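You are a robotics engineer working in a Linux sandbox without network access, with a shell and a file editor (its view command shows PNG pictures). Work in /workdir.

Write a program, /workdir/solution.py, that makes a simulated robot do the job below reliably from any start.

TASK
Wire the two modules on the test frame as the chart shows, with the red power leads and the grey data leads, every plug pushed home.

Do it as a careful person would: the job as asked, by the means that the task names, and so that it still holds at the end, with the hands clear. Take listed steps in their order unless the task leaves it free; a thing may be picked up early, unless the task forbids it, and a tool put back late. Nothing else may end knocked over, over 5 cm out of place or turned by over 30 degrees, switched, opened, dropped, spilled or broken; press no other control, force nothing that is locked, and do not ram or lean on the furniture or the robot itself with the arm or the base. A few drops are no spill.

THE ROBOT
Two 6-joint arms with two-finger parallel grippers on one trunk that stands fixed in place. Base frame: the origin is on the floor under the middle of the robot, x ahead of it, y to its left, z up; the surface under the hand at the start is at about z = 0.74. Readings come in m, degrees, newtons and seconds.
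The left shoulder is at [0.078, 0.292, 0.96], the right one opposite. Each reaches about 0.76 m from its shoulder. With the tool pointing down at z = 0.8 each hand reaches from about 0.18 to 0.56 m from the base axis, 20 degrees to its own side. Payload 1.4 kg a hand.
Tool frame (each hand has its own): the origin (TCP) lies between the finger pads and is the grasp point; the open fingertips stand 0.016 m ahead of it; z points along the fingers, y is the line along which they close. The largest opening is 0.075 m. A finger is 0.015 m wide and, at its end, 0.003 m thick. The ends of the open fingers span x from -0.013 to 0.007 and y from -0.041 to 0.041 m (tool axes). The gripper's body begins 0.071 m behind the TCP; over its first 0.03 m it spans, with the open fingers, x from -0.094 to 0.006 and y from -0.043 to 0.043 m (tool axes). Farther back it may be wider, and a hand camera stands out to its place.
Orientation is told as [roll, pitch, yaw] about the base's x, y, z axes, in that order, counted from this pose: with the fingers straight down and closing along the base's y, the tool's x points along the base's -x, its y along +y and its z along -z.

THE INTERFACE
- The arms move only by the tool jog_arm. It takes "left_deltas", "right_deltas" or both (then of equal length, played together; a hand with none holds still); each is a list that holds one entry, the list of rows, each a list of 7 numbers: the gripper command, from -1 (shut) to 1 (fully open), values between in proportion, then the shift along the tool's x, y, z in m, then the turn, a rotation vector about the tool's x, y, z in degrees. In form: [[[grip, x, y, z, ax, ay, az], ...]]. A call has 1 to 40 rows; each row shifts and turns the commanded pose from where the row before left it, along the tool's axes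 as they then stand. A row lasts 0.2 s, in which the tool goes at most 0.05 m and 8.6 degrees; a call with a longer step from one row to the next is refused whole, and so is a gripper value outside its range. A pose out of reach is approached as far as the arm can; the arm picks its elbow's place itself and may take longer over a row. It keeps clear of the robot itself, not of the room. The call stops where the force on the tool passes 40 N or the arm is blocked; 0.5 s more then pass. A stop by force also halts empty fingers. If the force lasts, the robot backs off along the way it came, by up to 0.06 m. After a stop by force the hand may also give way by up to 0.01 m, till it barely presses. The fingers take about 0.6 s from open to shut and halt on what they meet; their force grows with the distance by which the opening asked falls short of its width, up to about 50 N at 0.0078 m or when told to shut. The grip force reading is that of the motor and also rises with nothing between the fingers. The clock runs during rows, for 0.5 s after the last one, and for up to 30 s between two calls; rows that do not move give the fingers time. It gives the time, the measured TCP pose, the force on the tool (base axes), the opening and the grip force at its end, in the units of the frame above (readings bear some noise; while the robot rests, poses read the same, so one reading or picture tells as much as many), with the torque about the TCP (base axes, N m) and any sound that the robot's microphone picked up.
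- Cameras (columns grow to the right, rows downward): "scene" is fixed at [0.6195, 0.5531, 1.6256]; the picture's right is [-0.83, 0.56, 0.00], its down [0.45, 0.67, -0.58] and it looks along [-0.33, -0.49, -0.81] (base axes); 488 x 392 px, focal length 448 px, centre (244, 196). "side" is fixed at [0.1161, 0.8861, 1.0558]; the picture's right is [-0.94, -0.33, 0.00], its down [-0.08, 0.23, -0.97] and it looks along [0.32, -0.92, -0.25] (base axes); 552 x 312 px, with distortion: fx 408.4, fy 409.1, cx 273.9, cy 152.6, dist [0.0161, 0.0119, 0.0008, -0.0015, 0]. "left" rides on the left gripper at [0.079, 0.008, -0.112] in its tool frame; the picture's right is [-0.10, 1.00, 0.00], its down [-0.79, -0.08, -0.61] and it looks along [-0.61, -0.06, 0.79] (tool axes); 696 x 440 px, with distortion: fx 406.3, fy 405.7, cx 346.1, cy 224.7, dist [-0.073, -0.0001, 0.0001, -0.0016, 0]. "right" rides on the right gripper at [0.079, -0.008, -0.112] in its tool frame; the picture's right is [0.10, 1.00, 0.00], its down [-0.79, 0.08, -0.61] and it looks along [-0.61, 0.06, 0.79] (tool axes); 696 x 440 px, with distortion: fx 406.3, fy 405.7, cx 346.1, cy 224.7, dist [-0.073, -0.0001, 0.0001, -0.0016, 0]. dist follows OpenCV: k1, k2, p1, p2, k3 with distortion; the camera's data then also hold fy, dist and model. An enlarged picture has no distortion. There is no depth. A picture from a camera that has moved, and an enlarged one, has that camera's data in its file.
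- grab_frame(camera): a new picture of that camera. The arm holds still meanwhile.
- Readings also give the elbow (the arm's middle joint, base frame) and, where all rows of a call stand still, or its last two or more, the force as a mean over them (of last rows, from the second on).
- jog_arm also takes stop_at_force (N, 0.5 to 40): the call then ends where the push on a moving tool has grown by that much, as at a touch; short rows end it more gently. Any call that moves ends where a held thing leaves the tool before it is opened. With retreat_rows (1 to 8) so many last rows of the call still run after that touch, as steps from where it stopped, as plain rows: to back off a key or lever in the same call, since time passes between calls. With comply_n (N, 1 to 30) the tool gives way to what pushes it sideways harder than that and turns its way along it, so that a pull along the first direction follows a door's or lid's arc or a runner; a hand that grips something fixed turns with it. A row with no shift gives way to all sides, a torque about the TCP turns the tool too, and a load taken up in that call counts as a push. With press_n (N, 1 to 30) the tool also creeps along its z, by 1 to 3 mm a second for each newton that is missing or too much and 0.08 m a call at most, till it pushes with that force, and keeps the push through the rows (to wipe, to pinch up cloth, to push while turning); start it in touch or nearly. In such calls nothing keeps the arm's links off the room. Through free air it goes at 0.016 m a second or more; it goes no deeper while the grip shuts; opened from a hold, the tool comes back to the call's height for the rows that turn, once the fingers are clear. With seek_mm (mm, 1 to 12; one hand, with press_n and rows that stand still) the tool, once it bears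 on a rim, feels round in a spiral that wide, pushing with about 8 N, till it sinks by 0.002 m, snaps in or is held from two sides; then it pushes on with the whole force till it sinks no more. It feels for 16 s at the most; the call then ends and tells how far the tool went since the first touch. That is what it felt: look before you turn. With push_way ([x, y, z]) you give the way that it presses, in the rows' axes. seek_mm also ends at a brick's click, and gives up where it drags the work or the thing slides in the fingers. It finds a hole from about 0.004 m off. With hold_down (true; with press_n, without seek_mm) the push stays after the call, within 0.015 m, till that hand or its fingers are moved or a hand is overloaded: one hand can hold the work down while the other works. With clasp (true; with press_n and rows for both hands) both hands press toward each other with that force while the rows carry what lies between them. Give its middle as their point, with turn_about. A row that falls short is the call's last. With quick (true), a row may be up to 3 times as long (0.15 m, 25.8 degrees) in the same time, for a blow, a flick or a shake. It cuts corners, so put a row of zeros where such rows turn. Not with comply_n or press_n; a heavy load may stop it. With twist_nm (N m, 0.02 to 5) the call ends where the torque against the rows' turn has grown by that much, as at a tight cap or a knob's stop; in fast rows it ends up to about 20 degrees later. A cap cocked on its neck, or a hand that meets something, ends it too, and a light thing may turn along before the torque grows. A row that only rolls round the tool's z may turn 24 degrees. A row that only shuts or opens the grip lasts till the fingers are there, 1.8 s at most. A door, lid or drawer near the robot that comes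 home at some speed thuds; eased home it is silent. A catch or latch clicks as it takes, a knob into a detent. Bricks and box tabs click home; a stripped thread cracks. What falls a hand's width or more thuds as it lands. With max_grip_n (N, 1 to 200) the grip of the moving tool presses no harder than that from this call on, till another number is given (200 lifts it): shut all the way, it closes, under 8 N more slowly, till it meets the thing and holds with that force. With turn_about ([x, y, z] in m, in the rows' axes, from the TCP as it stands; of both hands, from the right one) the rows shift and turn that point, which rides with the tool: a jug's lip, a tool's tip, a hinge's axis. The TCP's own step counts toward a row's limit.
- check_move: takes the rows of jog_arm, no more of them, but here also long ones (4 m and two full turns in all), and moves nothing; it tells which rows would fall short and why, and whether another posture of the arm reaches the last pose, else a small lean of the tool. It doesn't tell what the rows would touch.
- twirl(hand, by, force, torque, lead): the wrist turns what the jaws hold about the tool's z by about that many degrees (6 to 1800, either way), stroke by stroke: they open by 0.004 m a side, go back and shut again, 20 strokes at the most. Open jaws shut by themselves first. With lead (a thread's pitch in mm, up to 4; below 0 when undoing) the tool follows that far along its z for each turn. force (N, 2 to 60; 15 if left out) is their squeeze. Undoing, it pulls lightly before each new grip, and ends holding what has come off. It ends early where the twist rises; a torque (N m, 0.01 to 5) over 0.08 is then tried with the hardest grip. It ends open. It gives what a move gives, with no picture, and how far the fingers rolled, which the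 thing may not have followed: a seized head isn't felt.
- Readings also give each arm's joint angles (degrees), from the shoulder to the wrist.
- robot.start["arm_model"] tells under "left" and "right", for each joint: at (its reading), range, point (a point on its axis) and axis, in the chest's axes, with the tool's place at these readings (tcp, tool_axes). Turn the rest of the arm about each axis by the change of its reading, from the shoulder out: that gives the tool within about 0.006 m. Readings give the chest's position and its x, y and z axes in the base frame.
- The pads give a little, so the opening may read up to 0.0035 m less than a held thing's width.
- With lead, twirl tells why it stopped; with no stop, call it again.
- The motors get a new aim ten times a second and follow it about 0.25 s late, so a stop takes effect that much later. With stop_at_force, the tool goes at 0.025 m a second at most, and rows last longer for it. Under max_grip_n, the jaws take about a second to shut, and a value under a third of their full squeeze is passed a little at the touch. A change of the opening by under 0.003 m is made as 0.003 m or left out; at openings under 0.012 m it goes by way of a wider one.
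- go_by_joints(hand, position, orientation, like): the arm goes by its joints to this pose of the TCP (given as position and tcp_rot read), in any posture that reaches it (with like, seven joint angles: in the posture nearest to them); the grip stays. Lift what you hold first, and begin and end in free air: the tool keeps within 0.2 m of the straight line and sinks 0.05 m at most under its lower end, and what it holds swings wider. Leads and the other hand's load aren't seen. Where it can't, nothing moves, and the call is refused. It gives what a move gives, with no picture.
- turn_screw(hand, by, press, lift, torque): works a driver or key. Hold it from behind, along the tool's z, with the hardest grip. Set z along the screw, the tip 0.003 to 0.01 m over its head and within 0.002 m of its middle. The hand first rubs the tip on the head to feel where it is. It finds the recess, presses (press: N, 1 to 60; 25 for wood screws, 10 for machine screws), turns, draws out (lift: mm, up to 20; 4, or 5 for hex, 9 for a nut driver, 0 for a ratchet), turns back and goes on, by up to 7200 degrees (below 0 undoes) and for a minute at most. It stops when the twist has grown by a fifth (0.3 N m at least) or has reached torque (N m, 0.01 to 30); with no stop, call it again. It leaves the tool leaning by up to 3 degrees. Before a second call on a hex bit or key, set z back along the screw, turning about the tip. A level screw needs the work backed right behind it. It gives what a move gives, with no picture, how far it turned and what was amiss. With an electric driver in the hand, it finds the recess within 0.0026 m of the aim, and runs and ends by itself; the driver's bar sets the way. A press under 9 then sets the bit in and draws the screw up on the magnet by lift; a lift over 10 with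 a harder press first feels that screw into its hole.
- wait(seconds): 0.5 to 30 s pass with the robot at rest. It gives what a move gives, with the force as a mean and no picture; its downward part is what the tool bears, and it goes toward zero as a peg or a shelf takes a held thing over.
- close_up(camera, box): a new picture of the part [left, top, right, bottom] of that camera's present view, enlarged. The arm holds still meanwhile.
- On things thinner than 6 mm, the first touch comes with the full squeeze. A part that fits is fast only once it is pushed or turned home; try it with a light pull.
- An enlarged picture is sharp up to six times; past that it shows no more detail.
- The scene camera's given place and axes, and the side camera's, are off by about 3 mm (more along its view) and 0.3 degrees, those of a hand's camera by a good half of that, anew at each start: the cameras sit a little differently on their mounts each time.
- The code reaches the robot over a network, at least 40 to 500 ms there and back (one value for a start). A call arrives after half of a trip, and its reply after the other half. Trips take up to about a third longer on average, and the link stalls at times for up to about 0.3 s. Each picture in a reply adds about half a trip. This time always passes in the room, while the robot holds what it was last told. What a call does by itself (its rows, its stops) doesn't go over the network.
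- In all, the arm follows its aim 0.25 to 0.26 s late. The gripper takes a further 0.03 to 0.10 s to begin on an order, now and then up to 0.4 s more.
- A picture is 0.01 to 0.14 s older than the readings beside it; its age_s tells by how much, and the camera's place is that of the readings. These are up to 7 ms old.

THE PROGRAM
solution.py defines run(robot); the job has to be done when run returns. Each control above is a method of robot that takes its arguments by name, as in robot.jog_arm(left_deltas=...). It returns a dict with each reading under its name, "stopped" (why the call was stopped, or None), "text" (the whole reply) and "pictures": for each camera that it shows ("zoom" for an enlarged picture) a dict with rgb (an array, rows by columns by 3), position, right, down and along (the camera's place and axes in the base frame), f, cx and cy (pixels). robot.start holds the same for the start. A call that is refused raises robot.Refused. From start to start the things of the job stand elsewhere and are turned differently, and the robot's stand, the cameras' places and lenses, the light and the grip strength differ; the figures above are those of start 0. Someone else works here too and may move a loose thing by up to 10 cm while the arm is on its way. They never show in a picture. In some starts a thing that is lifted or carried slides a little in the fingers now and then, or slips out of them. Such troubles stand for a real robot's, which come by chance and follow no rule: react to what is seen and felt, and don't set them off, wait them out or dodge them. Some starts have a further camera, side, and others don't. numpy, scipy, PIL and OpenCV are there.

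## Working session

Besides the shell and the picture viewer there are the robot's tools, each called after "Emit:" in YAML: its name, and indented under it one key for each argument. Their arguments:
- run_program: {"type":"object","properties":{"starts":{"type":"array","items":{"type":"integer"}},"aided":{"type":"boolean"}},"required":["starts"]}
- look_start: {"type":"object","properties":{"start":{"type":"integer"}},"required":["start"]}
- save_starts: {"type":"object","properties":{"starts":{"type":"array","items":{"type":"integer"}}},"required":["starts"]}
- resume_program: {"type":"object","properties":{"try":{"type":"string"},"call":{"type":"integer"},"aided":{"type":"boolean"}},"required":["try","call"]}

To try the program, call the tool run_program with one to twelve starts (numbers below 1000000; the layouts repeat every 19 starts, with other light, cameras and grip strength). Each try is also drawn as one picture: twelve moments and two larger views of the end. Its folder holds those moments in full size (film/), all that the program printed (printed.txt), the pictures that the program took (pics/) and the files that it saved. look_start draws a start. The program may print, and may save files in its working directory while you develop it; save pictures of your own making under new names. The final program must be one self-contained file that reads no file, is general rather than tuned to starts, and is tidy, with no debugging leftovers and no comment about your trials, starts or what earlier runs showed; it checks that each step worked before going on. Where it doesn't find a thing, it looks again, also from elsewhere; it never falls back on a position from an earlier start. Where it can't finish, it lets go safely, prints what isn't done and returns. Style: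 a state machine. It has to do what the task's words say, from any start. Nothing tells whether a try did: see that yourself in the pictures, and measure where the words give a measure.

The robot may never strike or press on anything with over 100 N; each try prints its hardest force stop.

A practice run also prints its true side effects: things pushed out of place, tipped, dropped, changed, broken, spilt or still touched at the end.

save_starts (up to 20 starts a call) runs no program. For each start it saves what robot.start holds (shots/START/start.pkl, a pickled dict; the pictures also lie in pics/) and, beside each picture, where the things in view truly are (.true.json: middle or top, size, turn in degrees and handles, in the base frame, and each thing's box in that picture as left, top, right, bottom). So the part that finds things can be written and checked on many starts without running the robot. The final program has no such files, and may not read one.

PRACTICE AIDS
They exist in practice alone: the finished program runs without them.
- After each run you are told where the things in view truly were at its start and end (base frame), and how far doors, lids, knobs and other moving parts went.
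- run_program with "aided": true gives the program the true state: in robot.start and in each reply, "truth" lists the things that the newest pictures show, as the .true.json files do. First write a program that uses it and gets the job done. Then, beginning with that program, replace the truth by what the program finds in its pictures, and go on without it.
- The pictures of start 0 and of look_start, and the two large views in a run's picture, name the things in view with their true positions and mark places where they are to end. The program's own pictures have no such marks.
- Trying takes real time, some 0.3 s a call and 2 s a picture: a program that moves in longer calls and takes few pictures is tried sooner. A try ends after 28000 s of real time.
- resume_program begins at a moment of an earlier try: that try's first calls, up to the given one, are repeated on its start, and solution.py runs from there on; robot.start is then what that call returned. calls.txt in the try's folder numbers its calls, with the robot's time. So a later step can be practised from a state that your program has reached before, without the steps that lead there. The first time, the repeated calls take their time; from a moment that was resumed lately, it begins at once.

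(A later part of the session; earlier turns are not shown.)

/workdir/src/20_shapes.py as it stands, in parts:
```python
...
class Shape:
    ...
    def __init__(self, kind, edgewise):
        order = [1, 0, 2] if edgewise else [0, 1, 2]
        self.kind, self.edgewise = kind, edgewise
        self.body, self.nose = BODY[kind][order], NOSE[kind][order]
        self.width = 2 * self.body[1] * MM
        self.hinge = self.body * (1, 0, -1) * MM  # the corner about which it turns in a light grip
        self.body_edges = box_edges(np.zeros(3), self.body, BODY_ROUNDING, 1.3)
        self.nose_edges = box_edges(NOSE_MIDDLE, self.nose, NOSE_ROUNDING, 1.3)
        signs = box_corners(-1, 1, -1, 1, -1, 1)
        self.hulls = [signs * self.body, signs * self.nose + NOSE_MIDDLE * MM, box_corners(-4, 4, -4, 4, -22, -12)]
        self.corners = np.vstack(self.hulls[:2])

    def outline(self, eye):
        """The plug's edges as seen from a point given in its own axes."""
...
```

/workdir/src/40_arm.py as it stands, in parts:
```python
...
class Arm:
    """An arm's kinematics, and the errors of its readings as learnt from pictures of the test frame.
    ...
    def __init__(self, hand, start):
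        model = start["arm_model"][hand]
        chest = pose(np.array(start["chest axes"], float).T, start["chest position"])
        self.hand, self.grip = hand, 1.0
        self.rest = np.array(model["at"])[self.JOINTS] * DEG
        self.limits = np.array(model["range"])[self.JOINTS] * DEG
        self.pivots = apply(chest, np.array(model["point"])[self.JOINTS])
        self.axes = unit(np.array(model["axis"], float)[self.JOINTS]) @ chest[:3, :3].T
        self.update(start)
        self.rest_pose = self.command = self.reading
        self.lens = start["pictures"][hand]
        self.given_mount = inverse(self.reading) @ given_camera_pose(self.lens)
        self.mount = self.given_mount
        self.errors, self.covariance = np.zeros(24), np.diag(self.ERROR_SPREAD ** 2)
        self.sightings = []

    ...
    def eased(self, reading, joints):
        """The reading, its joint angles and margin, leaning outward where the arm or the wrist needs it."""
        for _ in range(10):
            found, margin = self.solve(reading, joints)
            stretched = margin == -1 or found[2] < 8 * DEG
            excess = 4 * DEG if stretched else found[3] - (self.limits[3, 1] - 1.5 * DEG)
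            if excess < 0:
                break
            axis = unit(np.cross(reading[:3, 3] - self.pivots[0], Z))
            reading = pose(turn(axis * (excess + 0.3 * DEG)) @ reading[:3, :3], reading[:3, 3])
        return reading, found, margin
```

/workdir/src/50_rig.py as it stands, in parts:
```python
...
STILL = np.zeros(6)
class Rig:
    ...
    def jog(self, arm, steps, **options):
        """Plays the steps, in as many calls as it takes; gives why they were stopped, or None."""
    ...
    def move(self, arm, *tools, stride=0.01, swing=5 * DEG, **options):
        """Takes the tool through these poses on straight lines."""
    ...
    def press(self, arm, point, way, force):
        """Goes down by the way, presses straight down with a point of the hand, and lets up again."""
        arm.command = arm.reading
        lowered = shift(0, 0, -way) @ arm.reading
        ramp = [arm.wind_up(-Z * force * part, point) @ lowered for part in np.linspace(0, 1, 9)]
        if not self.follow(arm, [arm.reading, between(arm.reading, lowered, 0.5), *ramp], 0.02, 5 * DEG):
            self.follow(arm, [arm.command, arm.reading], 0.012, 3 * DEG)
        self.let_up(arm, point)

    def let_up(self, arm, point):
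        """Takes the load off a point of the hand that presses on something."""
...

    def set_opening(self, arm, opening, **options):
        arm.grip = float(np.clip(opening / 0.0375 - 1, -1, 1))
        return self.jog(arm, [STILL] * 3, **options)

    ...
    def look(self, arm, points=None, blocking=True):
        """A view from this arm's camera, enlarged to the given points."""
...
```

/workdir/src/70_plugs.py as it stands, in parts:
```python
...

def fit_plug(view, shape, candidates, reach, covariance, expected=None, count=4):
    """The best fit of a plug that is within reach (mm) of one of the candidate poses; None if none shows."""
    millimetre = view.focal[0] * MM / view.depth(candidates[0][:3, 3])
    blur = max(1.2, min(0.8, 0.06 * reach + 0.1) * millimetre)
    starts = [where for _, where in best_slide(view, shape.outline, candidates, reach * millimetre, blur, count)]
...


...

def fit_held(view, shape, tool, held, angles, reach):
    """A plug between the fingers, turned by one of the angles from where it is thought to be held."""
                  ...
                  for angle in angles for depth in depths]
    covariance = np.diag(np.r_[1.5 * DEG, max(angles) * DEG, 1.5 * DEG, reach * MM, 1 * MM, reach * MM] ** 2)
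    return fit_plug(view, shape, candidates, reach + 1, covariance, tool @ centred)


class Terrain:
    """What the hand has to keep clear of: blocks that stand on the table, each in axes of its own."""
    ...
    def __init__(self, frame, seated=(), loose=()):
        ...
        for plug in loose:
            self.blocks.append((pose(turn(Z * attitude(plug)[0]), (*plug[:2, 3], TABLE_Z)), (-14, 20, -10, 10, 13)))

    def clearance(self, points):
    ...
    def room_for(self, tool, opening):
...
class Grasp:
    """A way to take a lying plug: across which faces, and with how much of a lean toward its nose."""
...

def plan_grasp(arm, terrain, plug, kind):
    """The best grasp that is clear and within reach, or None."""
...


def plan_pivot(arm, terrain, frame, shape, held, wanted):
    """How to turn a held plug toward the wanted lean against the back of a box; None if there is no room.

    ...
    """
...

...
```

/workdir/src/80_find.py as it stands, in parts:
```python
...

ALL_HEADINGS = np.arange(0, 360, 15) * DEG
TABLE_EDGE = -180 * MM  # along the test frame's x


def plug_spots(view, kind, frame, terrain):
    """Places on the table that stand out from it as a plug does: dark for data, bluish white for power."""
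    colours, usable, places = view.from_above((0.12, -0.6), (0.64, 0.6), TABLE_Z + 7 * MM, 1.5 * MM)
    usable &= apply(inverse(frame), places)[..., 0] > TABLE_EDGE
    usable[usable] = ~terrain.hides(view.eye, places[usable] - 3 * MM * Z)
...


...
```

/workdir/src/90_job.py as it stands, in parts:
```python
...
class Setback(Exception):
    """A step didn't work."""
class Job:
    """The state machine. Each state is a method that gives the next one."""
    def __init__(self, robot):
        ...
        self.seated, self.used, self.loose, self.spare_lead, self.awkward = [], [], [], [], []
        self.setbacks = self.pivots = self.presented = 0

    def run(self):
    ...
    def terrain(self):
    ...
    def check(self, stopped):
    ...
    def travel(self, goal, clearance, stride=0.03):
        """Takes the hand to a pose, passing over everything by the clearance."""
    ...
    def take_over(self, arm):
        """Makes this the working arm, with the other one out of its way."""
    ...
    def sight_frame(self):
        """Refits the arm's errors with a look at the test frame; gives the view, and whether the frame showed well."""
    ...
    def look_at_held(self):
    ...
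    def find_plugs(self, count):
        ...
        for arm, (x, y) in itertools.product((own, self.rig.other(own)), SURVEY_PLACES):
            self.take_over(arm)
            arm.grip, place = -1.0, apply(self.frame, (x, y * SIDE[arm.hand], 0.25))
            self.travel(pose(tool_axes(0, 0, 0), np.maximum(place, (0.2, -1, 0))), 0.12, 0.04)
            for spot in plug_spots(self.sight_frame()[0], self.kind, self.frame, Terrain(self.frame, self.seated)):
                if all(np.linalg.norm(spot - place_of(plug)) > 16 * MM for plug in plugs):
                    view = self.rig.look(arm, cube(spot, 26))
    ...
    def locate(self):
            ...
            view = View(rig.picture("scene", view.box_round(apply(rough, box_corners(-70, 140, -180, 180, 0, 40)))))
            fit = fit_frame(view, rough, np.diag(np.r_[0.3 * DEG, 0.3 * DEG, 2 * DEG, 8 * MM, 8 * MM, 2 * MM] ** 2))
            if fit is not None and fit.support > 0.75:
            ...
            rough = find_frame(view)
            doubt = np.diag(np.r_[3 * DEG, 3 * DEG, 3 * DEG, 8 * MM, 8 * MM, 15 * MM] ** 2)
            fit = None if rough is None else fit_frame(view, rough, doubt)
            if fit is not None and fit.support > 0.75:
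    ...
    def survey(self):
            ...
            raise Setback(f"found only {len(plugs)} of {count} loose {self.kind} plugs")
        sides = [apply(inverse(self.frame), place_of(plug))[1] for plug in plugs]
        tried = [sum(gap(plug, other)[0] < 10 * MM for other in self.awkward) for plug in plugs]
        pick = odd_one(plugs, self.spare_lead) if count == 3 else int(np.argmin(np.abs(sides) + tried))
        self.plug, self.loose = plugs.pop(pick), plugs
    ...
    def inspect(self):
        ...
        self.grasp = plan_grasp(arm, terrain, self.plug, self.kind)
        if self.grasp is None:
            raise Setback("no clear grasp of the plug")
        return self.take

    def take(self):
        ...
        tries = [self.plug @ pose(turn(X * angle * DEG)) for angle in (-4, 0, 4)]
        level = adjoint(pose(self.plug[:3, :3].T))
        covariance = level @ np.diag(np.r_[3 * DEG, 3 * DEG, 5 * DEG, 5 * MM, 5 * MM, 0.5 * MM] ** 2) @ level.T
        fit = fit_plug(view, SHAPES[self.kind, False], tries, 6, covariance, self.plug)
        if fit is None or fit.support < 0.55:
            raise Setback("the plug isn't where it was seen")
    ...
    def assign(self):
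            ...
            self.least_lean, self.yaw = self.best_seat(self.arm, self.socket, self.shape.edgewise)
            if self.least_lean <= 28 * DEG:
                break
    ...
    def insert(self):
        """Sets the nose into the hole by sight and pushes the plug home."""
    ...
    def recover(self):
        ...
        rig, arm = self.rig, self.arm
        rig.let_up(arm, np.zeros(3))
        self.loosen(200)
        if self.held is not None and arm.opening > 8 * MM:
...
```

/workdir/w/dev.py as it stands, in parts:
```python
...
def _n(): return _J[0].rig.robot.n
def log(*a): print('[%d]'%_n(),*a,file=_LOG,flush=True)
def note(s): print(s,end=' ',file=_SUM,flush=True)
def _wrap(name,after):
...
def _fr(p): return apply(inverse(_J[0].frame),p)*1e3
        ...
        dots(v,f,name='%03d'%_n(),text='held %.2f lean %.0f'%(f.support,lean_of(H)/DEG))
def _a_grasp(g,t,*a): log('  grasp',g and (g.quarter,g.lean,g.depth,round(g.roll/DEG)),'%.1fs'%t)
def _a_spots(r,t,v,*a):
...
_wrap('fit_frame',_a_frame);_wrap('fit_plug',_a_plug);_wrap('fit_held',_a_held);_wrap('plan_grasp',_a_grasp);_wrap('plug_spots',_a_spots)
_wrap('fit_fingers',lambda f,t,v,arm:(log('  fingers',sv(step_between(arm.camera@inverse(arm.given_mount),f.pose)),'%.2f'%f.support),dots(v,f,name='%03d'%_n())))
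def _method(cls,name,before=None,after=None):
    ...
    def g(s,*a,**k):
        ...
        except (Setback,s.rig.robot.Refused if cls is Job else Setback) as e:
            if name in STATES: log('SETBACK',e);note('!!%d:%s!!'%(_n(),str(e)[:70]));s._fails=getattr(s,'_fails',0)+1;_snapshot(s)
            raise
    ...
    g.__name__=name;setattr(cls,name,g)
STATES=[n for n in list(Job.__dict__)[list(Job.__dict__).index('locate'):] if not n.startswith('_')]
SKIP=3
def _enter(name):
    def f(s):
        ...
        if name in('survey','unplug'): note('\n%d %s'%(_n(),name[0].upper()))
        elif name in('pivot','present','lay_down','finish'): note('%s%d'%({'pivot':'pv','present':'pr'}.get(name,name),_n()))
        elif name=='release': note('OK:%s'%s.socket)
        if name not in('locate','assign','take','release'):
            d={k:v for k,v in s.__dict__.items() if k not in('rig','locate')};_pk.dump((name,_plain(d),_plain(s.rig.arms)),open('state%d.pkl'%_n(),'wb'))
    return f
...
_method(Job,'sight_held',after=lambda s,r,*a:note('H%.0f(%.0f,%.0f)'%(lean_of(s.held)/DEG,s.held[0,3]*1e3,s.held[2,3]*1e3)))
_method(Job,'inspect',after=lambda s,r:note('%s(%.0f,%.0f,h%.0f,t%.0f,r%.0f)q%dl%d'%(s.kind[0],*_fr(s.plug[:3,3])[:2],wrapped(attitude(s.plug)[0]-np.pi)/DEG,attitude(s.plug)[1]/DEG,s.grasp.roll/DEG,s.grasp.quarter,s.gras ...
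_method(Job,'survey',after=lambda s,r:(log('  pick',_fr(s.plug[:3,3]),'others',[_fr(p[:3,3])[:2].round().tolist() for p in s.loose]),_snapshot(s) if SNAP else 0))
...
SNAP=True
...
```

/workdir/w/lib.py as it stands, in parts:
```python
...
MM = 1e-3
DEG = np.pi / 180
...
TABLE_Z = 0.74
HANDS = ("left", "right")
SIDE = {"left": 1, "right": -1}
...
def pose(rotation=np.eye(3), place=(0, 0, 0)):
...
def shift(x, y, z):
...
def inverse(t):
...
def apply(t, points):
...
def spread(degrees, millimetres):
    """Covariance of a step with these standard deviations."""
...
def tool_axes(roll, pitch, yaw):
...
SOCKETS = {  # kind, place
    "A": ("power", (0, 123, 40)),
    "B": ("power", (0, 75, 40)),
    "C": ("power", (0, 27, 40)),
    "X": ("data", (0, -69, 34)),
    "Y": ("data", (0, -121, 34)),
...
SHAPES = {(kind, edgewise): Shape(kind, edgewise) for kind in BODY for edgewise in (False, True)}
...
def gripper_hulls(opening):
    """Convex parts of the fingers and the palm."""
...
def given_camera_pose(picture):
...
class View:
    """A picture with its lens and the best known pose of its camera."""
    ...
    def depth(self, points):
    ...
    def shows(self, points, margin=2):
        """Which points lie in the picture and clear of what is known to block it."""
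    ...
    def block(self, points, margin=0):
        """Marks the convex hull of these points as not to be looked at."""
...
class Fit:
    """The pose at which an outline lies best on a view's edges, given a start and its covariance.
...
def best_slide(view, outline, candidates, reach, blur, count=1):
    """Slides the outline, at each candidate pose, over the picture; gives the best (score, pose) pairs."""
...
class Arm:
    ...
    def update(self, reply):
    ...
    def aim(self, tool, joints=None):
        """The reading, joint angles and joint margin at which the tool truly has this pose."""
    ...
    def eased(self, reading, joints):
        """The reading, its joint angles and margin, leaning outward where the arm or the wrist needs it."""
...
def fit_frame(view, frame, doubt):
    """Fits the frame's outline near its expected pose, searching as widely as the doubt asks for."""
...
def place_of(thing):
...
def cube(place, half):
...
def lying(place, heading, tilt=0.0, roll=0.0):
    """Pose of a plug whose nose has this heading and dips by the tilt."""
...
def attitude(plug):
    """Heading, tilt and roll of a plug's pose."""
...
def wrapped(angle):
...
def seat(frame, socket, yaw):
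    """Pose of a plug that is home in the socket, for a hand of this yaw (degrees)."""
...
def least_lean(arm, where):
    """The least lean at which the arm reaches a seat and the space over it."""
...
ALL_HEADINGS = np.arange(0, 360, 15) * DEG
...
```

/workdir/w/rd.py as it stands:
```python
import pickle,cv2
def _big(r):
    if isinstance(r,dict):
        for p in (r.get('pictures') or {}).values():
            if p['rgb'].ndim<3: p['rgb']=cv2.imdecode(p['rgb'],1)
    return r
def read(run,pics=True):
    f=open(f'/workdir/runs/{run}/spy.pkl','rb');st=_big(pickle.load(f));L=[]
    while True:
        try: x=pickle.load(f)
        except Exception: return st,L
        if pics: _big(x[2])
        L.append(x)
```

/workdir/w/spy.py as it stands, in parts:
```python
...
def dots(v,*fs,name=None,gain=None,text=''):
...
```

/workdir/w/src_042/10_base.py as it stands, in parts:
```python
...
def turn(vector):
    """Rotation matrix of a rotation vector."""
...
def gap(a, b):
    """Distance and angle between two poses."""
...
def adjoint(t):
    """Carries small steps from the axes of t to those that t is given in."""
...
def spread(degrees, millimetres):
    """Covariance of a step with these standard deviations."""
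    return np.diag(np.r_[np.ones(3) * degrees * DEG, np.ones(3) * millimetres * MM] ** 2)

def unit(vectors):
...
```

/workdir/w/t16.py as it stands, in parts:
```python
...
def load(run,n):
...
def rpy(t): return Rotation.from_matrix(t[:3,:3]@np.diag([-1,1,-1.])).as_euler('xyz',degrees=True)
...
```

View /workdir/w/a.png

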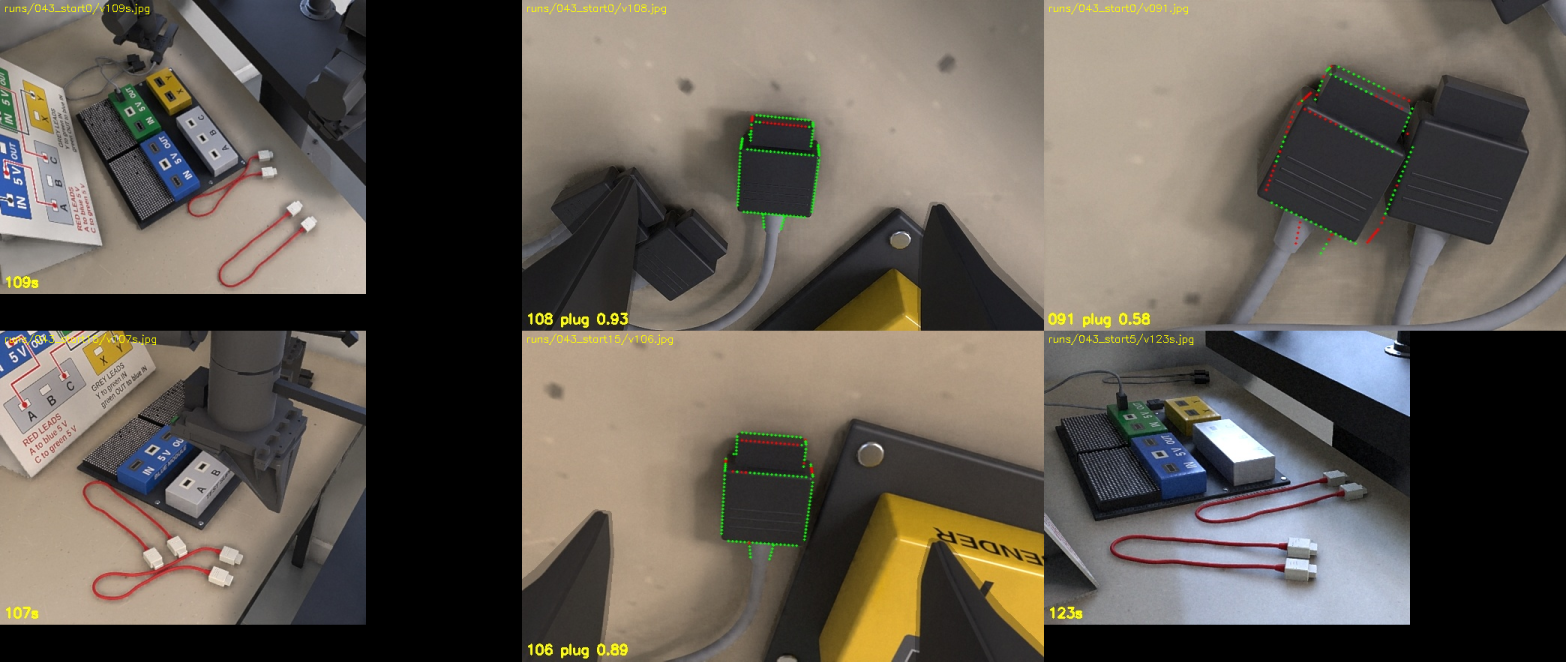

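```bash
cd /workdir; python3 - <<'E'
def sub(f,a,b,n=1):
    s=open(f).read();assert s.count(a)>=1,(f,a);open(f,'w').write(s.replace(a,b,n))
f='src/40_arm.py'
sub(f,'''        self.pivots = apply(chest''','''        self.limits[2, 0] = self.LEAST_BEND
        self.pivots = apply(chest''')
sub(f,'''    FLEX =''','''    LEAST_BEND = 42 * DEG  # of the elbow; a straighter arm doesn't follow its commands
    FLEX =''')
sub(f,'found[2] < 8 * DEG','found[2] < self.LEAST_BEND + DEG')
f='src/50_rig.py'
s=open(f).read();a=s.index('        self.let_up(arm, point)\n');b=s.index('    def set_opening');open(f,'w').write(s[:a]+'\n'+s[b:])
sub('src/90_job.py','        rig.let_up(arm, np.zeros(3))\n','')
E
w/build.sh; cat > w/t17.py <<'E'
import sys;sys.path.insert(0,'/workdir/w')
from t16 import *
st=pickle.load(open('shots/0/start.pkl','rb'))
for bend in (2,42):
  Arm.LEAST_BEND=bend*DEG
  for fx,fy in ((.32,-.11),(.32,.07),(.42,-.11),(.42,-.05),(.42,.07)):
    F=shift(fx,fy,TABLE_Z);A={h:Arm(h,st) for h in HANDS}
    print(bend,fx,fy,' '.join('%s:%d/%d'%(s,*(least_lean(A[h],seat(F,s,0))/DEG+.1 for h in HANDS)) for s in SOCKETS if s!='blue OUT'))
E
python3 w/t17.py
cat > w/x4.py <<'E'

def _drag(self):
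    rig,arm=self.rig,self.arm;side=SIDE[arm.hand]
    for k,(mode,d) in enumerate((('pos',(0,40*side)),('press',(-30,-25*side)),('open',(30,25*side)))):
        top=place_of(self.plug)*(1,1,0)+(0,0,TABLE_Z+13*MM);yaw=wrapped(attitude(self.plug)[0]-np.pi)/DEG
        tool=pose(tool_axes(0,-5,np.clip(yaw,-50,50)),top)@shift(0.0015,0,-0.0165)
        arm.grip=-1. if mode!='open' else 0.008/0.0375-1
        self.travel(shift(0,0,.012)@tool,.005,.02)
        rig.move(arm,shift(0,0,.003)@tool,stride=.004)
        d=np.r_[d,0]*MM;p0=place_of(self.plug).copy()
        if mode=='press':
            rig.move(arm,tool,stride=.004);rig.jog(arm,[STILL]*3,press_n=3);log('f',arm.force,_fr(place_of(arm.tool)))
            rig.move(arm,pose(place=d)@arm.tool,stride=.004,press_n=3)
        else:
            low=shift(0,0,-.003)@tool
            rig.move(arm,low,low,pose(place=d)@low,stride=.004)
        log('dragged',mode,arm.force,_fr(place_of(arm.tool)),'goal',_fr(place_of(tool)+d));self.look_at_held() if 0 else dots(rig.look(arm,cube(place_of(arm.tool),40)),name='%03d'%_n())
        rig.move(arm,shift(0,0,.015)@arm.tool,stride=.005)
        self.plug=pose(place=d*.8)@self.plug
        try: _insp(self)
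        except Setback as e: log(e)
        note('%s asked %s got %s\n'%(mode,d*1e3,(place_of(self.plug)-p0)*1e3))
    return None
_insp=Job.inspect;Job.take=_drag
_ch=Job.choose
def _choose(self):
    import os
    if int(os.getcwd().split('_start')[1])%2 and len(self.leads)==4: self.leads=self.leads[1:]
    return _ch(self)
Job.choose=_choose
LIMIT=90;SNAP=False
E
EXTRA=w/x4.py w/b
```

```text
2 0.32 -0.11 A:6/6 B:6/6 C:6/6 X:20/6 Y:50/6 blue IN:6/6 blue 5 V:6/6 green IN:28/6 green 5 V:44/6 green OUT:90/6
2 0.32 0.07 A:6/28 B:6/8 C:6/6 X:6/6 Y:6/6 blue IN:6/48 blue 5 V:6/30 green IN:6/6 green 5 V:6/6 green OUT:6/6
2 0.42 -0.11 A:6/6 B:6/6 C:12/6 X:40/6 Y:90/6 blue IN:14/20 blue 5 V:22/14 green IN:48/6 green 5 V:90/6 green OUT:90/6
2 0.42 -0.05 A:6/10 B:6/6 C:6/6 X:20/6 Y:36/6 blue IN:8/32 blue 5 V:12/22 green IN:32/8 green 5 V:44/6 green OUT:58/6
2 0.42 0.07 A:6/46 B:6/28 C:6/16 X:6/6 Y:6/6 blue IN:6/90 blue 5 V:6/50 green IN:12/24 green 5 V:20/16 green OUT:28/10
42 0.32 -0.11 A:6/6 B:6/6 C:6/6 X:32/6 Y:90/6 blue IN:6/6 blue 5 V:6/6 green IN:36/6 green 5 V:54/6 green OUT:90/6
42 0.32 0.07 A:6/42 B:6/18 C:6/6 X:6/6 Y:6/6 blue IN:6/58 blue 5 V:6/40 green IN:6/8 green 5 V:6/6 green OUT:14/6
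42 0.42 -0.11 A:6/6 B:8/6 C:20/6 X:50/6 Y:90/6 blue IN:20/26 blue 5 V:28/20 green IN:56/8 green 5 V:90/6 green OUT:90/6
42 0.42 -0.05 A:6/18 B:6/6 C:6/6 X:28/6 Y:46/6 blue IN:14/38 blue 5 V:18/28 green IN:40/12 green 5 V:52/8 green OUT:90/6
42 0.42 0.07 A:6/56 B:6/38 C:6/24 X:6/6 Y:12/6 blue IN:6/90 blue 5 V:6/58 green IN:18/30 green 5 V:26/22 green OUT:34/16
```

Emit:
run_program:
  starts: [4,7]
  aided: true

```text
start 4: the program ran to its end; ended at 119 s after 72 calls; force stops 0; side effects: none; picture: runs/044_start4/film.png
truly, at the start (base frame, m): red power lead middle [0.52, 0.306, 0.743]; power plug middle [0.416, 0.358, 0.746], turned -106.0 degrees; power plug middle [0.404, 0.318, 0.746], turned -106.0 degrees; red power lead middle [0.586, 0.239, 0.743]; power plug middle [0.47, 0.25, 0.746], turned -85.0 degrees; power plug middle [0.474, 0.208, 0.746], turned -85.0 degrees; grey data lead middle [0.382, -0.2, 0.745]; data plug middle [0.297, -0.143, 0.746], turned -60.0 degrees; data plug middle [0.319, -0.179, 0.746], turned -60.0 degrees; grey data lead middle [0.514, -0.418, 0.743]; data plug middle [0.426, -0.342, 0.746], turned -121.0 degrees; data plug middle [0.405, -0.378, 0.746], turned -121.0 degrees
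truly, at the end (base frame, m): red power lead middle [0.52, 0.306, 0.743]; power plug middle [0.416, 0.358, 0.746], turned -106.0 degrees; power plug middle [0.404, 0.318, 0.746], turned -106.0 degrees; red power lead middle [0.586, 0.239, 0.743]; power plug middle [0.47, 0.25, 0.746], turned -85.0 degrees; power plug middle [0.474, 0.208, 0.746], turned -85.0 degrees; grey data lead middle [0.387, -0.214, 0.745]; data plug middle [0.297, -0.165, 0.746], turned -56.0 degrees; data plug middle [0.322, -0.183, 0.746], turned -68.0 degrees; grey data lead middle [0.514, -0.418, 0.743]; data plug middle [0.426, -0.342, 0.746], turned -121.0 degrees; data plug middle [0.405, -0.378, 0.746], turned -121.0 degrees; fuse middle [0.325, 0.545, 0.752], turned -87.0 degrees; relay middle [0.405, 0.495, 0.752], turned -89.0 degrees

start 7: the program ran to its end; ended at 120 s after 75 calls; force stops 0; side effects: none; picture: runs/044_start7/film.png
truly, at the start (base frame, m): red power lead middle [0.422, 0.229, 0.743]; power plug middle [0.321, 0.285, 0.746], turned -109.0 degrees; power plug middle [0.307, 0.246, 0.746], turned -109.0 degrees; red power lead middle [0.345, 0.158, 0.743]; power plug middle [0.229, 0.152, 0.746], turned -77.0 degrees; power plug middle [0.239, 0.111, 0.746], turned -77.0 degrees; grey data lead middle [0.392, -0.334, 0.743]; data plug middle [0.277, -0.325, 0.746], turned -84.0 degrees; data plug middle [0.281, -0.366, 0.746], turned -84.0 degrees; grey data lead middle [0.299, -0.431, 0.743]; data plug middle [0.196, -0.377, 0.746], turned -107.0 degrees; data plug middle [0.184, -0.417, 0.746], turned -107.0 degrees; wiring chart middle [0.665, -0.112, 0.873], turned -87.0 degrees; relay middle [0.305, 0.395, 0.752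], turned -89.0 degrees
truly, at the end (base frame, m): red power lead middle [0.422, 0.229, 0.743]; power plug middle [0.321, 0.285, 0.746], turned -109.0 degrees; power plug middle [0.307, 0.246, 0.746], turned -109.0 degrees; red power lead middle [0.36, 0.161, 0.743]; power plug middle [0.251, 0.161, 0.746], turned -76.0 degrees; power plug middle [0.244, 0.13, 0.746], turned -82.0 degrees; grey data lead middle [0.392, -0.334, 0.743]; data plug middle [0.277, -0.325, 0.746], turned -84.0 degrees; data plug middle [0.281, -0.366, 0.746], turned -84.0 degrees; grey data lead middle [0.299, -0.431, 0.743]; data plug middle [0.196, -0.377, 0.746], turned -107.0 degrees; data plug middle [0.184, -0.417, 0.746], turned -107.0 degrees; relay middle [0.305, 0.395, 0.752], turned -89.0 degrees; fuse middle [0.225, 0.445, 0.752], turned -87.0 degrees; receiver card middle [0.305, 0.47, 0.749], turned -94.0 degrees; fuse middle [0.225, 0.5, 0.752], turned -91.0 degrees
```

```bash
cd /workdir; w/s 044; grep -h "dragged\| f " runs/044*/log.txt
```

```text
== 044_start4 
32 S d(-123,-132,h30,t1,r-0)q0l15 !!51:no clear grasp of the plug!! !!52:no clear grasp of the plug!! pos asked [  0. -40.   0.] got [ -0.2 -18.    1.5]
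 d(-138,-138,h31,t-0,r-0)q2l15 press asked [-30.  25.   0.] got [-14.8  12.4  -1.3]
 !!69:no clear grasp of the plug!! !!70:no clear grasp of the plug!! open asked [ 30. -25.   0.] got [ 13.9 -16.3  -0.5]
 END71 
== 044_start7 
32 S p(-83,221,h13,t2,r-0)q0l35 p(-93,261,h13,t-3,r0)q0l30 pos asked [ 0. 40.  0.] got [-10.1  40.2   0. ]
 !!63:the plug isn't where it was seen!! !!64:the plug isn't where it was seen!! press asked [-30. -25.   0.] got [-24. -20.   0.]
 !!72:the plug isn't where it was seen!! !!73:the plug isn't where it was seen!! open asked [30. 25.  0.] got [24. 20.  0.]
 END74 
[47] dragged pos [-1.2  7.1 12.3] [-123.8 -152.2   28.5] goal [-125.5 -173.5   29.3]
[57] f [-1.7 -0.4  6.5] [-125.3 -151.3   28.9]
[58] dragged press [ 4.2 -1.6  5.7] [-143.2 -135.6   28.6] goal [-155.5 -126.8   29.3]
[65] dragged open [-5.5  2.7  8.8] [-125.9 -157.9   28.8] goal [-110.5 -164.2   29.3]
[50] dragged pos [ 0.7 -6.4  7.7] [-84.7 240.4  28.4] goal [-86.1 260.1  29.3]
[58] f [-3.2  0.1  6.4] [-96.3 261.2  29.2]
[59] dragged press [0.7 2.  0.5] [-124.6  237.4   28.3] goal [-126.2  235.2   29.3]
[68] dragged open [-2.7  0.8  1.3] [-90.4 266.2  25.8] goal [-90.3 265.3  29.3]
```

```bash
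cd /workdir; cat >> w/t16.py <<'E'
def view_of(L,A,n,hand):
    "the view of call n (1-based), with arm state A"
    a=A[hand];j=max(k for k in range(n-1) if L[k][0]=='jog_arm');a.update(L[j][2])
    pic=list(L[n-1][2]['pictures'].values())[0];a.reading=given_camera_pose(pic)@inverse(a.given_mount);v=View(pic,a.camera)
    for h in gripper_hulls(a.opening): v.block(apply(a.tool,h),3)
    return v
E
cat > w/t18.py <<'E'
import sys,time;sys.path.insert(0,'/workdir/w')
from t16 import *
st,L=read('043_start0');_,d,A=load('043_start0',106);F=d['frame'];v=view_of(L,A,91,'right');S=SHAPES['data',False]
spot=apply(F,np.array([15,-255,7])*MM)
C=[lying(spot,h,0,r*DEG) for h in ALL_HEADINGS for r in (0,45,90,135)]
mm=v.focal[0]*MM/v.depth(spot);print(mm)
for s,P in best_slide(v,S.outline,C,12*mm,.8*mm,12):
    f=Fit(v,S.outline,P,spread(15,8),np.maximum(np.array([2.2,1.5,1,.7,.5])*mm,2.5))
    print('%.3f'%s,apply(inverse(F),P[:3,3])*1e3,np.array(attitude(P))/DEG,'->',apply(inverse(F),f.pose[:3,3])*1e3,np.array(attitude(f.pose))/DEG,'%.2f %d'%(f.support,f.amount))
E
python3 w/t18.py
```

```text
5.862732325878752
0.479 [  16.5 -247.1    8.1] [-104.6    1.1  135. ] -> [  14.3 -247.3   13.8] [-107.3   10.9  134.8] 0.54 74
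0.472 [  13.5 -248.3    6.9] [150.4  -0.6  -0.7] -> [  12.2 -248.8   10.5] [153.7  -6.6   9.5] 0.50 62
0.472 [  14.7 -244.8    7.6] [165.6  -0.4  -1.4] -> [  11.4 -245.3   15.6] [167.   -4.5 -10.6] 0.54 66
0.437 [  14.7 -244.8    7.6] [165.6  -0.4 133.6] -> [  17.4 -244.4    1. ] [163.7   1.7 139.3] 0.43 53
0.420 [  16.4 -246.3    8.2] [150.5  -0.4  43.8] -> [  22.3 -245.5   -7.1] [153.5   8.   30.2] 0.50 57
0.408 [  17.1 -246.2    8.5] [-119.5    1.3  134.7] -> [  16.2 -246.5    9.7] [-112.1   -1.6  135.3] 0.50 60
0.399 [  16.5 -247.1    8.1] [75.4 -1.1 45. ] -> [  13.3 -247.6   16.1] [71.2 -8.1 45.9] 0.56 76
0.395 [  17.5 -242.7    9. ] [-104.3    1.8   90. ] -> [  17.5 -243.3    7.5] [-105.7    0.4   85.5] 0.40 46
0.390 [  12.8 -248.4    6.6] [150.4  -0.7 134.4] -> [  16.5 -247.8   -3. ] [146.6   2.3 142.1] 0.34 42
0.380 [  13.  -243.2    7.1] [-119.3    1.3   43.9] -> [  10.9 -244.2   11.9] [-126.   -10.1   47.9] 0.35 43
0.374 [  16.8 -243.7    8.6] [-104.4    1.6   -0.1] -> [  17.9 -243.2    6.3] [-101.6   11.3    4.4] 0.32 43
0.368 [  10.9 -252.     5.5] [-29.8   0.8  90. ] -> [   8.8 -252.4    9.3] [-27.4   1.   90.8] 0.27 33
```

```bash
cd /workdir; python3 - <<'E'
def sub(f,a,b,n=1):
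    s=open(f).read();assert s.count(a)>=1,(f,a);open(f,'w').write(s.replace(a,b,n))
def cut(f,a,b,new):
    s=open(f).read();i=s.index(a);j=s.index(b,i);open(f,'w').write(s[:i]+new+s[j:])
f='src/70_plugs.py'
cut(f,'def fit_plug(','def fit_held(','''def level_spread(plug, tipping, turning, sideways, height):
    """Covariance of a lying plug's pose, from standard deviations about and along level axes (degrees, mm)."""
    level = adjoint(pose(plug[:3, :3].T))
    return level @ spread((tipping, tipping, turning), (sideways, sideways, height)) @ level.T


def fit_plug(view, shape, candidates, reach, covariance, expected=None, count=4, resting=False):
    """The best fit of a plug that is within reach (mm) of one of the candidate poses; None if none shows."""
    millimetre = view.focal[0] * MM / view.depth(place_of(candidates[0]))
    blur = max(1.2, min(0.8, 0.06 * reach + 0.1) * millimetre)
    starts = [where for _, where in best_slide(view, shape.outline, candidates, reach * millimetre, blur, count)]
    reaches = np.maximum(np.array([2.2, 1.5, 1.0, 0.7, 0.5]) * millimetre, 2.5)
    if resting:
        starts += [Fit(view, shape.outline, start, level_spread(start, 0.3, 10, 6, 0.5), reaches[[0, 0, 1, 2]]).pose
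                   for start in starts]
    fits = [Fit(view, shape.outline, start, covariance, reaches[2 * (k >= count):], expected)
            for k, start in enumerate(starts)]
    return max(fits, key=merit, default=None)


def fit_lying(view, shape, place, headings, tilts=(0, 16), rolls=np.arange(0, 180, 22.5)):
    """A plug that lies near this place, rolled and tilted in any way."""
    candidates = [lying(place, heading, tilt * DEG, roll * DEG)
                  for heading, tilt, roll in itertools.product(headings, tilts, rolls)]
    fit = fit_plug(view, shape, candidates, 12, spread(15, 8), count=6, resting=True)
    if fit is None or not fit.amount:
        return None
    height = apply(fit.pose, shape.corners)[:, 2].min() - TABLE_Z
    sight = unit(place_of(fit.pose) - view.eye)
    rested = pose(place=sight * -(height + 0.4 * MM) / sight[2]) @ fit.pose
    return fit_plug(view, shape, [rested], 1.5, spread(8, 2), rested) if height < 6 * MM or fit.support < 0.8 else fit


''')
sub('src/10_base.py','np.diag(np.r_[np.ones(3) * degrees * DEG, np.ones(3) * millimetres * MM] ** 2)','np.diag(np.r_[np.ones(3) * degrees * DEG, np.ones(3) * millimetres * MM] ** 2)')
sub(f,'np.diag(np.r_[1.5 * DEG, max(angles) * DEG, 1.5 * DEG, reach * MM, 1 * MM, reach * MM] ** 2)','spread((1.5, max(angles), 1.5), (reach, 1, reach))')
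sub(f,'(-14, 20, -10, 10, 13)','(-13, 19, -11, 11, 13)')
cut(f,'def plan_grasp(','def plan_pivot(','''def plan_grasp(arm, terrain, plug, kind, leans=range(50, -16, -5), spare=0.0):
    """The best grasp that is within reach and clear, with room to spare beside the fingers; None if there is none."""
    ways = []
    for quarter in range(4):
        roll = abs(attitude(plug @ pose(turn(Z * quarter * np.pi / 2)))[2]) / DEG
        ways += [(min(lean, 30) + 0.1 * lean + 6 * depth - 1.5 * roll - 15 * (quarter % 2), quarter, lean, depth)
                 for lean, depth in itertools.product(leans, (4.5, 3)) if roll < 60]
    for _, *way in sorted(ways, reverse=True):
        grasp = Grasp(plug, kind, *way)
        heel = apply(grasp.tool, [(-0.093, side * 0.055, -0.053) for side in (-1, 1)])
        if (heel[:, 2].min() > TABLE_Z + 8 * MM
                and all(terrain.room_for(grasp.tool, grasp.opening + wider) > 2 * MM for wider in {0.0, 2 * spare})
                and arm.aim(grasp.tool)[2] > 3 * DEG):
            return grasp
    return None


def plan_slide(arm, terrain, plug, kind, tether):
    """How to slide a plug, under the shut fingertips, to where it can be taken; None if there is no way.

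    Gives the hand's pose on the plug and the shift. The tether is where the lead's other end is plugged in, if it is.
    """
    skin = apply(plug, SHAPES[kind, False].skin)
    here, top = place_of(plug), np.r_[plug[:2, 3], skin[:, 2].max()]
    least = min(terrain.clearance(skin + 1 * MM * Z), 1 * MM) - 0.5 * MM
    ways = [turn(Z * angle * DEG) @ X * length * MM
            for length in (30, 45, 60, 80, 110, 150, 190) for angle in range(0, 360, 20)]

    def cost(way):
        pull = [np.linalg.norm(here + way - end) - max(np.linalg.norm(here - end), 0.13) for end in tether]
        return np.linalg.norm(way) + max([0] + pull)

    for way in sorted(ways, key=cost):
        goal = lying(np.r_[(here + way)[:2], TABLE_Z + 6.5 * MM], attitude(plug)[0])
        if (all(terrain.clearance(skin + 1 * MM * Z + way * part) > least for part in np.linspace(0.1, 1, 10))
                and plan_grasp(arm, terrain, goal, kind, (10, -5), 8 * MM)):
            for pitch, roll, yaw in itertools.product((-5, -20, -35), (0, 15, -15), (0, 30, -30, 60, -60, 90, -90)):
                tool = pose(tool_axes(roll, pitch, yaw), top) @ shift(-2 * MM, 0, -16.5 * MM)
                path = [pose(place=way * part) @ tool for part in np.linspace(0, 1, 5)]
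                if (all(terrain.room_for(shift(0, 0, 3 * MM) @ each, 0) > 2.5 * MM for each in path)
                        and all(arm.aim(each)[2] > 3 * DEG for each in path[::4])):
                    return tool, way
    return None


''')
sub('src/20_shapes.py','''        self.corners = np.vstack(self.hulls[:2])
''','''        self.corners = np.vstack(self.hulls[:2])
        self.skin = np.vstack([self.corners, self.body_edges[::4, 0] * MM])
''')
f='src/80_find.py'
sub(f,'np.arange(0, 360, 15) * DEG','np.arange(0, 360, 10) * DEG')
sub(f,'''TABLE_EDGE = -180 * MM  # along the test frame's x
''','''TABLE_CORNER = np.array([-180, -464]) * MM  # the near right one, in the test frame's axes
''')
sub(f,'apply(inverse(frame), places)[..., 0] > TABLE_EDGE','(apply(inverse(frame), places)[..., :2] > TABLE_CORNER).all(-1)')
f='src/90_job.py'
sub(f,'np.diag(np.r_[0.3 * DEG, 0.3 * DEG, 2 * DEG, 8 * MM, 8 * MM, 2 * MM] ** 2)','spread((0.3, 0.3, 2), (8, 8, 2))')
sub(f,'''            doubt = np.diag(np.r_[3 * DEG, 3 * DEG, 3 * DEG, 8 * MM, 8 * MM, 15 * MM] ** 2)
''','')
sub(f,'fit_frame(view, rough, doubt)','fit_frame(view, rough, spread(3, (8, 8, 15)))')
cut(f,'        level = adjoint(pose(self.plug','        if fit is None or fit.support < 0.55','''        fit = fit_plug(view, SHAPES[self.kind, False], tries, 6, level_spread(self.plug, 3, 5, 5, 0.5), self.plug)
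''')
cut(f,'            self.take_over(arm)\n            arm.grip, place = -1.0','                if all(np.linalg.norm(spot','''            tool = pose(tool_axes(0, 0, 0), np.maximum(apply(self.frame, (x, y * SIDE[arm.hand], 0.25)), (0.2, -1, 0)))
            if arm.eased(tool, arm.rest)[2] < 3 * DEG:
                continue
            self.take_over(arm)
            arm.grip = -1.0
            self.travel(tool, 0.12, 0.04)
            spots = plug_spots(self.sight_frame()[0], self.kind, self.frame, Terrain(self.frame, self.seated))
            for spot in spots[:count + 1]:
''')
sub(f,'if arm.eased(tool, arm.rest)[2] < 3 * DEG:','if arm.eased(arm.aim(tool)[0], arm.rest)[2] < 0:')
sub(f,'''        sides = [apply(inverse(self.frame), place_of(plug))[1] for plug in plugs]
''','''        ways = [gap(plug, seat(self.frame, self.missing[0], 0))[0] for plug in plugs]
''')
sub(f,'np.abs(sides) + tried','np.add(ways, tried)')
sub(f,'''        if self.grasp is None:
            raise Setback("no clear grasp of the plug")
        return self.take
''','''        return self.take if self.grasp else self.slide

    def slide(self):
        """Slides a hemmed-in plug out into the open under the shut fingertips."""
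        rig, arm = self.rig, self.arm
        self.slides += 1
        tether = [place_of(seat(self.frame, socket, 0)) for socket in self.used]
        plan = plan_slide(arm, self.terrain, self.plug, self.kind, tether) if self.slides <= 3 else None
        if plan is None:
            raise Setback("no clear grasp of the plug")
        tool, way = plan
        arm.grip = -1.0
        self.travel(shift(0, 0, 0.012) @ tool, 0.01, 0.02)
        self.check(rig.move(arm, shift(0, 0, 0.004) @ tool, stride=0.004))
        self.check(rig.move(arm, tool, stride=0.004))
        down = (arm.tool[:3, :3].T @ -Z).tolist()
        self.check(rig.jog(arm, [STILL] * 3, press_n=3, push_way=down))
        start = place_of(arm.tool)
        for _ in range(3):
            rest = (start + way - place_of(arm.tool)) * (1, 1, 0)
            if np.linalg.norm(rest) > 6 * MM:
                self.check(rig.move(arm, pose(place=rest) @ arm.tool, stride=0.005, press_n=3, push_way=down))
        self.plug = pose(place=(place_of(arm.tool) - start) * (1, 1, 0)) @ self.plug
        self.check(rig.move(arm, shift(0, 0, 0.02) @ arm.tool, stride=0.005))
        return self.inspect
''')
sub(f,'self.setbacks = self.pivots = self.presented = 0','self.setbacks = self.slides = self.pivots = self.presented = 0')
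sub(f,'        self.pivots = self.presented = 0\n','        self.slides = self.pivots = self.presented = 0\n')
sub(f,'self.least_lean <= 28 * DEG','self.least_lean <= 32 * DEG')
f='w/dev.py'
sub(f,"s.grasp.roll/DEG,s.grasp.quarter,s.grasp.lean)))","attitude(s.plug)[2]/DEG,*((s.grasp.quarter,s.grasp.lean) if s.grasp else (9,99)))))")
sub(f,"('pivot','present','lay_down','finish')","('pivot','present','lay_down','finish','slide','lay_out')")
sub(f,"def _a_grasp(g,t,*a): log(","def _a_grasp(g,t,*a): len(a)>4 or log(")
sub(f,"_wrap('fit_fingers'","_wrap('plan_slide',lambda r,t,*a:log('  slide',r and (r[1]*1e3,Rotation.from_matrix(r[0][:3,:3]@np.diag([-1,1,-1.])).as_euler('xyz',degrees=True)),'%.1fs'%t))\n_wrap('fit_fingers'")
sub(f,"if name in STATES: log('SETBACK',e);","if name in STATES and e is not s.__dict__.get('_e'): s._e=e;log('SETBACK',e);")
sub(f,"if k not in('rig','locate')}","if k not in('rig','locate','_e')}")
sub(f,"STATES=[n for n in list(Job.__dict__)[list(Job.__dict__).index('locate'):] if not n.startswith('_')]","STATES=[n for n in list(Job.__dict__)[list(Job.__dict__).index('locate'):] if not n.startswith('_')]")
E
grep -n "_method(Job,'inspect'\|_method(Job,'survey'" w/dev.py | cut -c1-80; w/build.sh; cat > w/t18.py <<'E'
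import sys,time;sys.path.insert(0,'/workdir/w')
from t16 import *
st,L=read('043_start0');_,d,A=load('043_start0',106);F=d['frame'];v=view_of(L,A,91,'right');S=SHAPES['data',False]
spot=apply(F,np.array([15,-255,7])*MM)
for H in (ALL_HEADINGS,ALL_HEADINGS+3*DEG,np.arange(0,360,15)*DEG):
    t=time.time();f=fit_lying(v,S,spot,H,(0,),(0,45,90,135));print(apply(inverse(F),f.pose[:3,3])*1e3,np.array(attitude(f.pose))/DEG,'%.2f %d'%(f.support,f.amount),time.time()-t)
for run,n in (('043_start0',109),('043_start15',107),('044_start4',52)):
    _,d,A=load(run,n);a=A['right'];a.limits[2,0]=42*DEG;F=d['frame'];T=Terrain(F,d['seated'],d['loose']);t=time.time()
    r=plan_slide(a,T,d['plug'],'data',[place_of(seat(F,s,0)) for s in d['used']]);print(apply(inverse(F),d['plug'][:3,3])*1e3,r[1]*1e3,rpy(r[0]),time.time()-t)
E
python3 w/t18.py
```

```text
69:_method(Job,'inspect',after=lambda s,r:note('%s(%.0f,%.0f,h%.0f,t%.0f,r%.0f)q
70:_method(Job,'survey',after=lambda s,r:(log('  pick',_fr(s.plug[:3,3]),'others
[  15.2 -246.8    5.3] [158.3   0.3   0.4] 0.91 108 1.4042563438415527
[  15.2 -246.8    5.3] [158.3   0.3   0.4] 0.91 108 1.5441312789916992
[  13.6 -247.4   15.6] [-107.7   11.4  134.4] 0.57 78 1.1227777004241943Traceback (most recent call last):
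  File "/workdir/w/t18.py", line 8, in <module>
    _,d,A=load(run,n);a=A['right'];a.limits[2,0]=42*DEG;F=d['frame'];T=Terrain(F,d['seated'],d['loose']);t=time.time()
          ~~~~^^^^^^^
  File "/workdir/w/t16.py", line 6, in load
    name,d,arms=pickle.load(open('/workdir/runs/%s/state%d.pkl'%(run,n),'rb'));A={}
                            ~~~~^^^^^^^^^^^^^^^^^^^^^^^^^^^^^^^^^^^^^^^^^^^^^
FileNotFoundError: [Errno 2] No such file or directory: '/workdir/runs/043_start0/state109.pkl'
```

```bash
cd /workdir; sed -i "s/('043_start0',109),('043_start15',107),('044_start4',52)/('043_start0',110),('043_start15',108)/" w/t18.py; python3 w/t18.py | tail -2; w/b; echo "LIMIT=620" >> solution.py
```

```text
[ -36.7 -210.5    4.5] [-28.2  10.3   0. ] [ 0. -5.  0.] 0.251295804977417
[ -24.7 -186.     5.2] [ 15. -26.   0.] [ 0. -5.  0.] 0.08449840545654297
```

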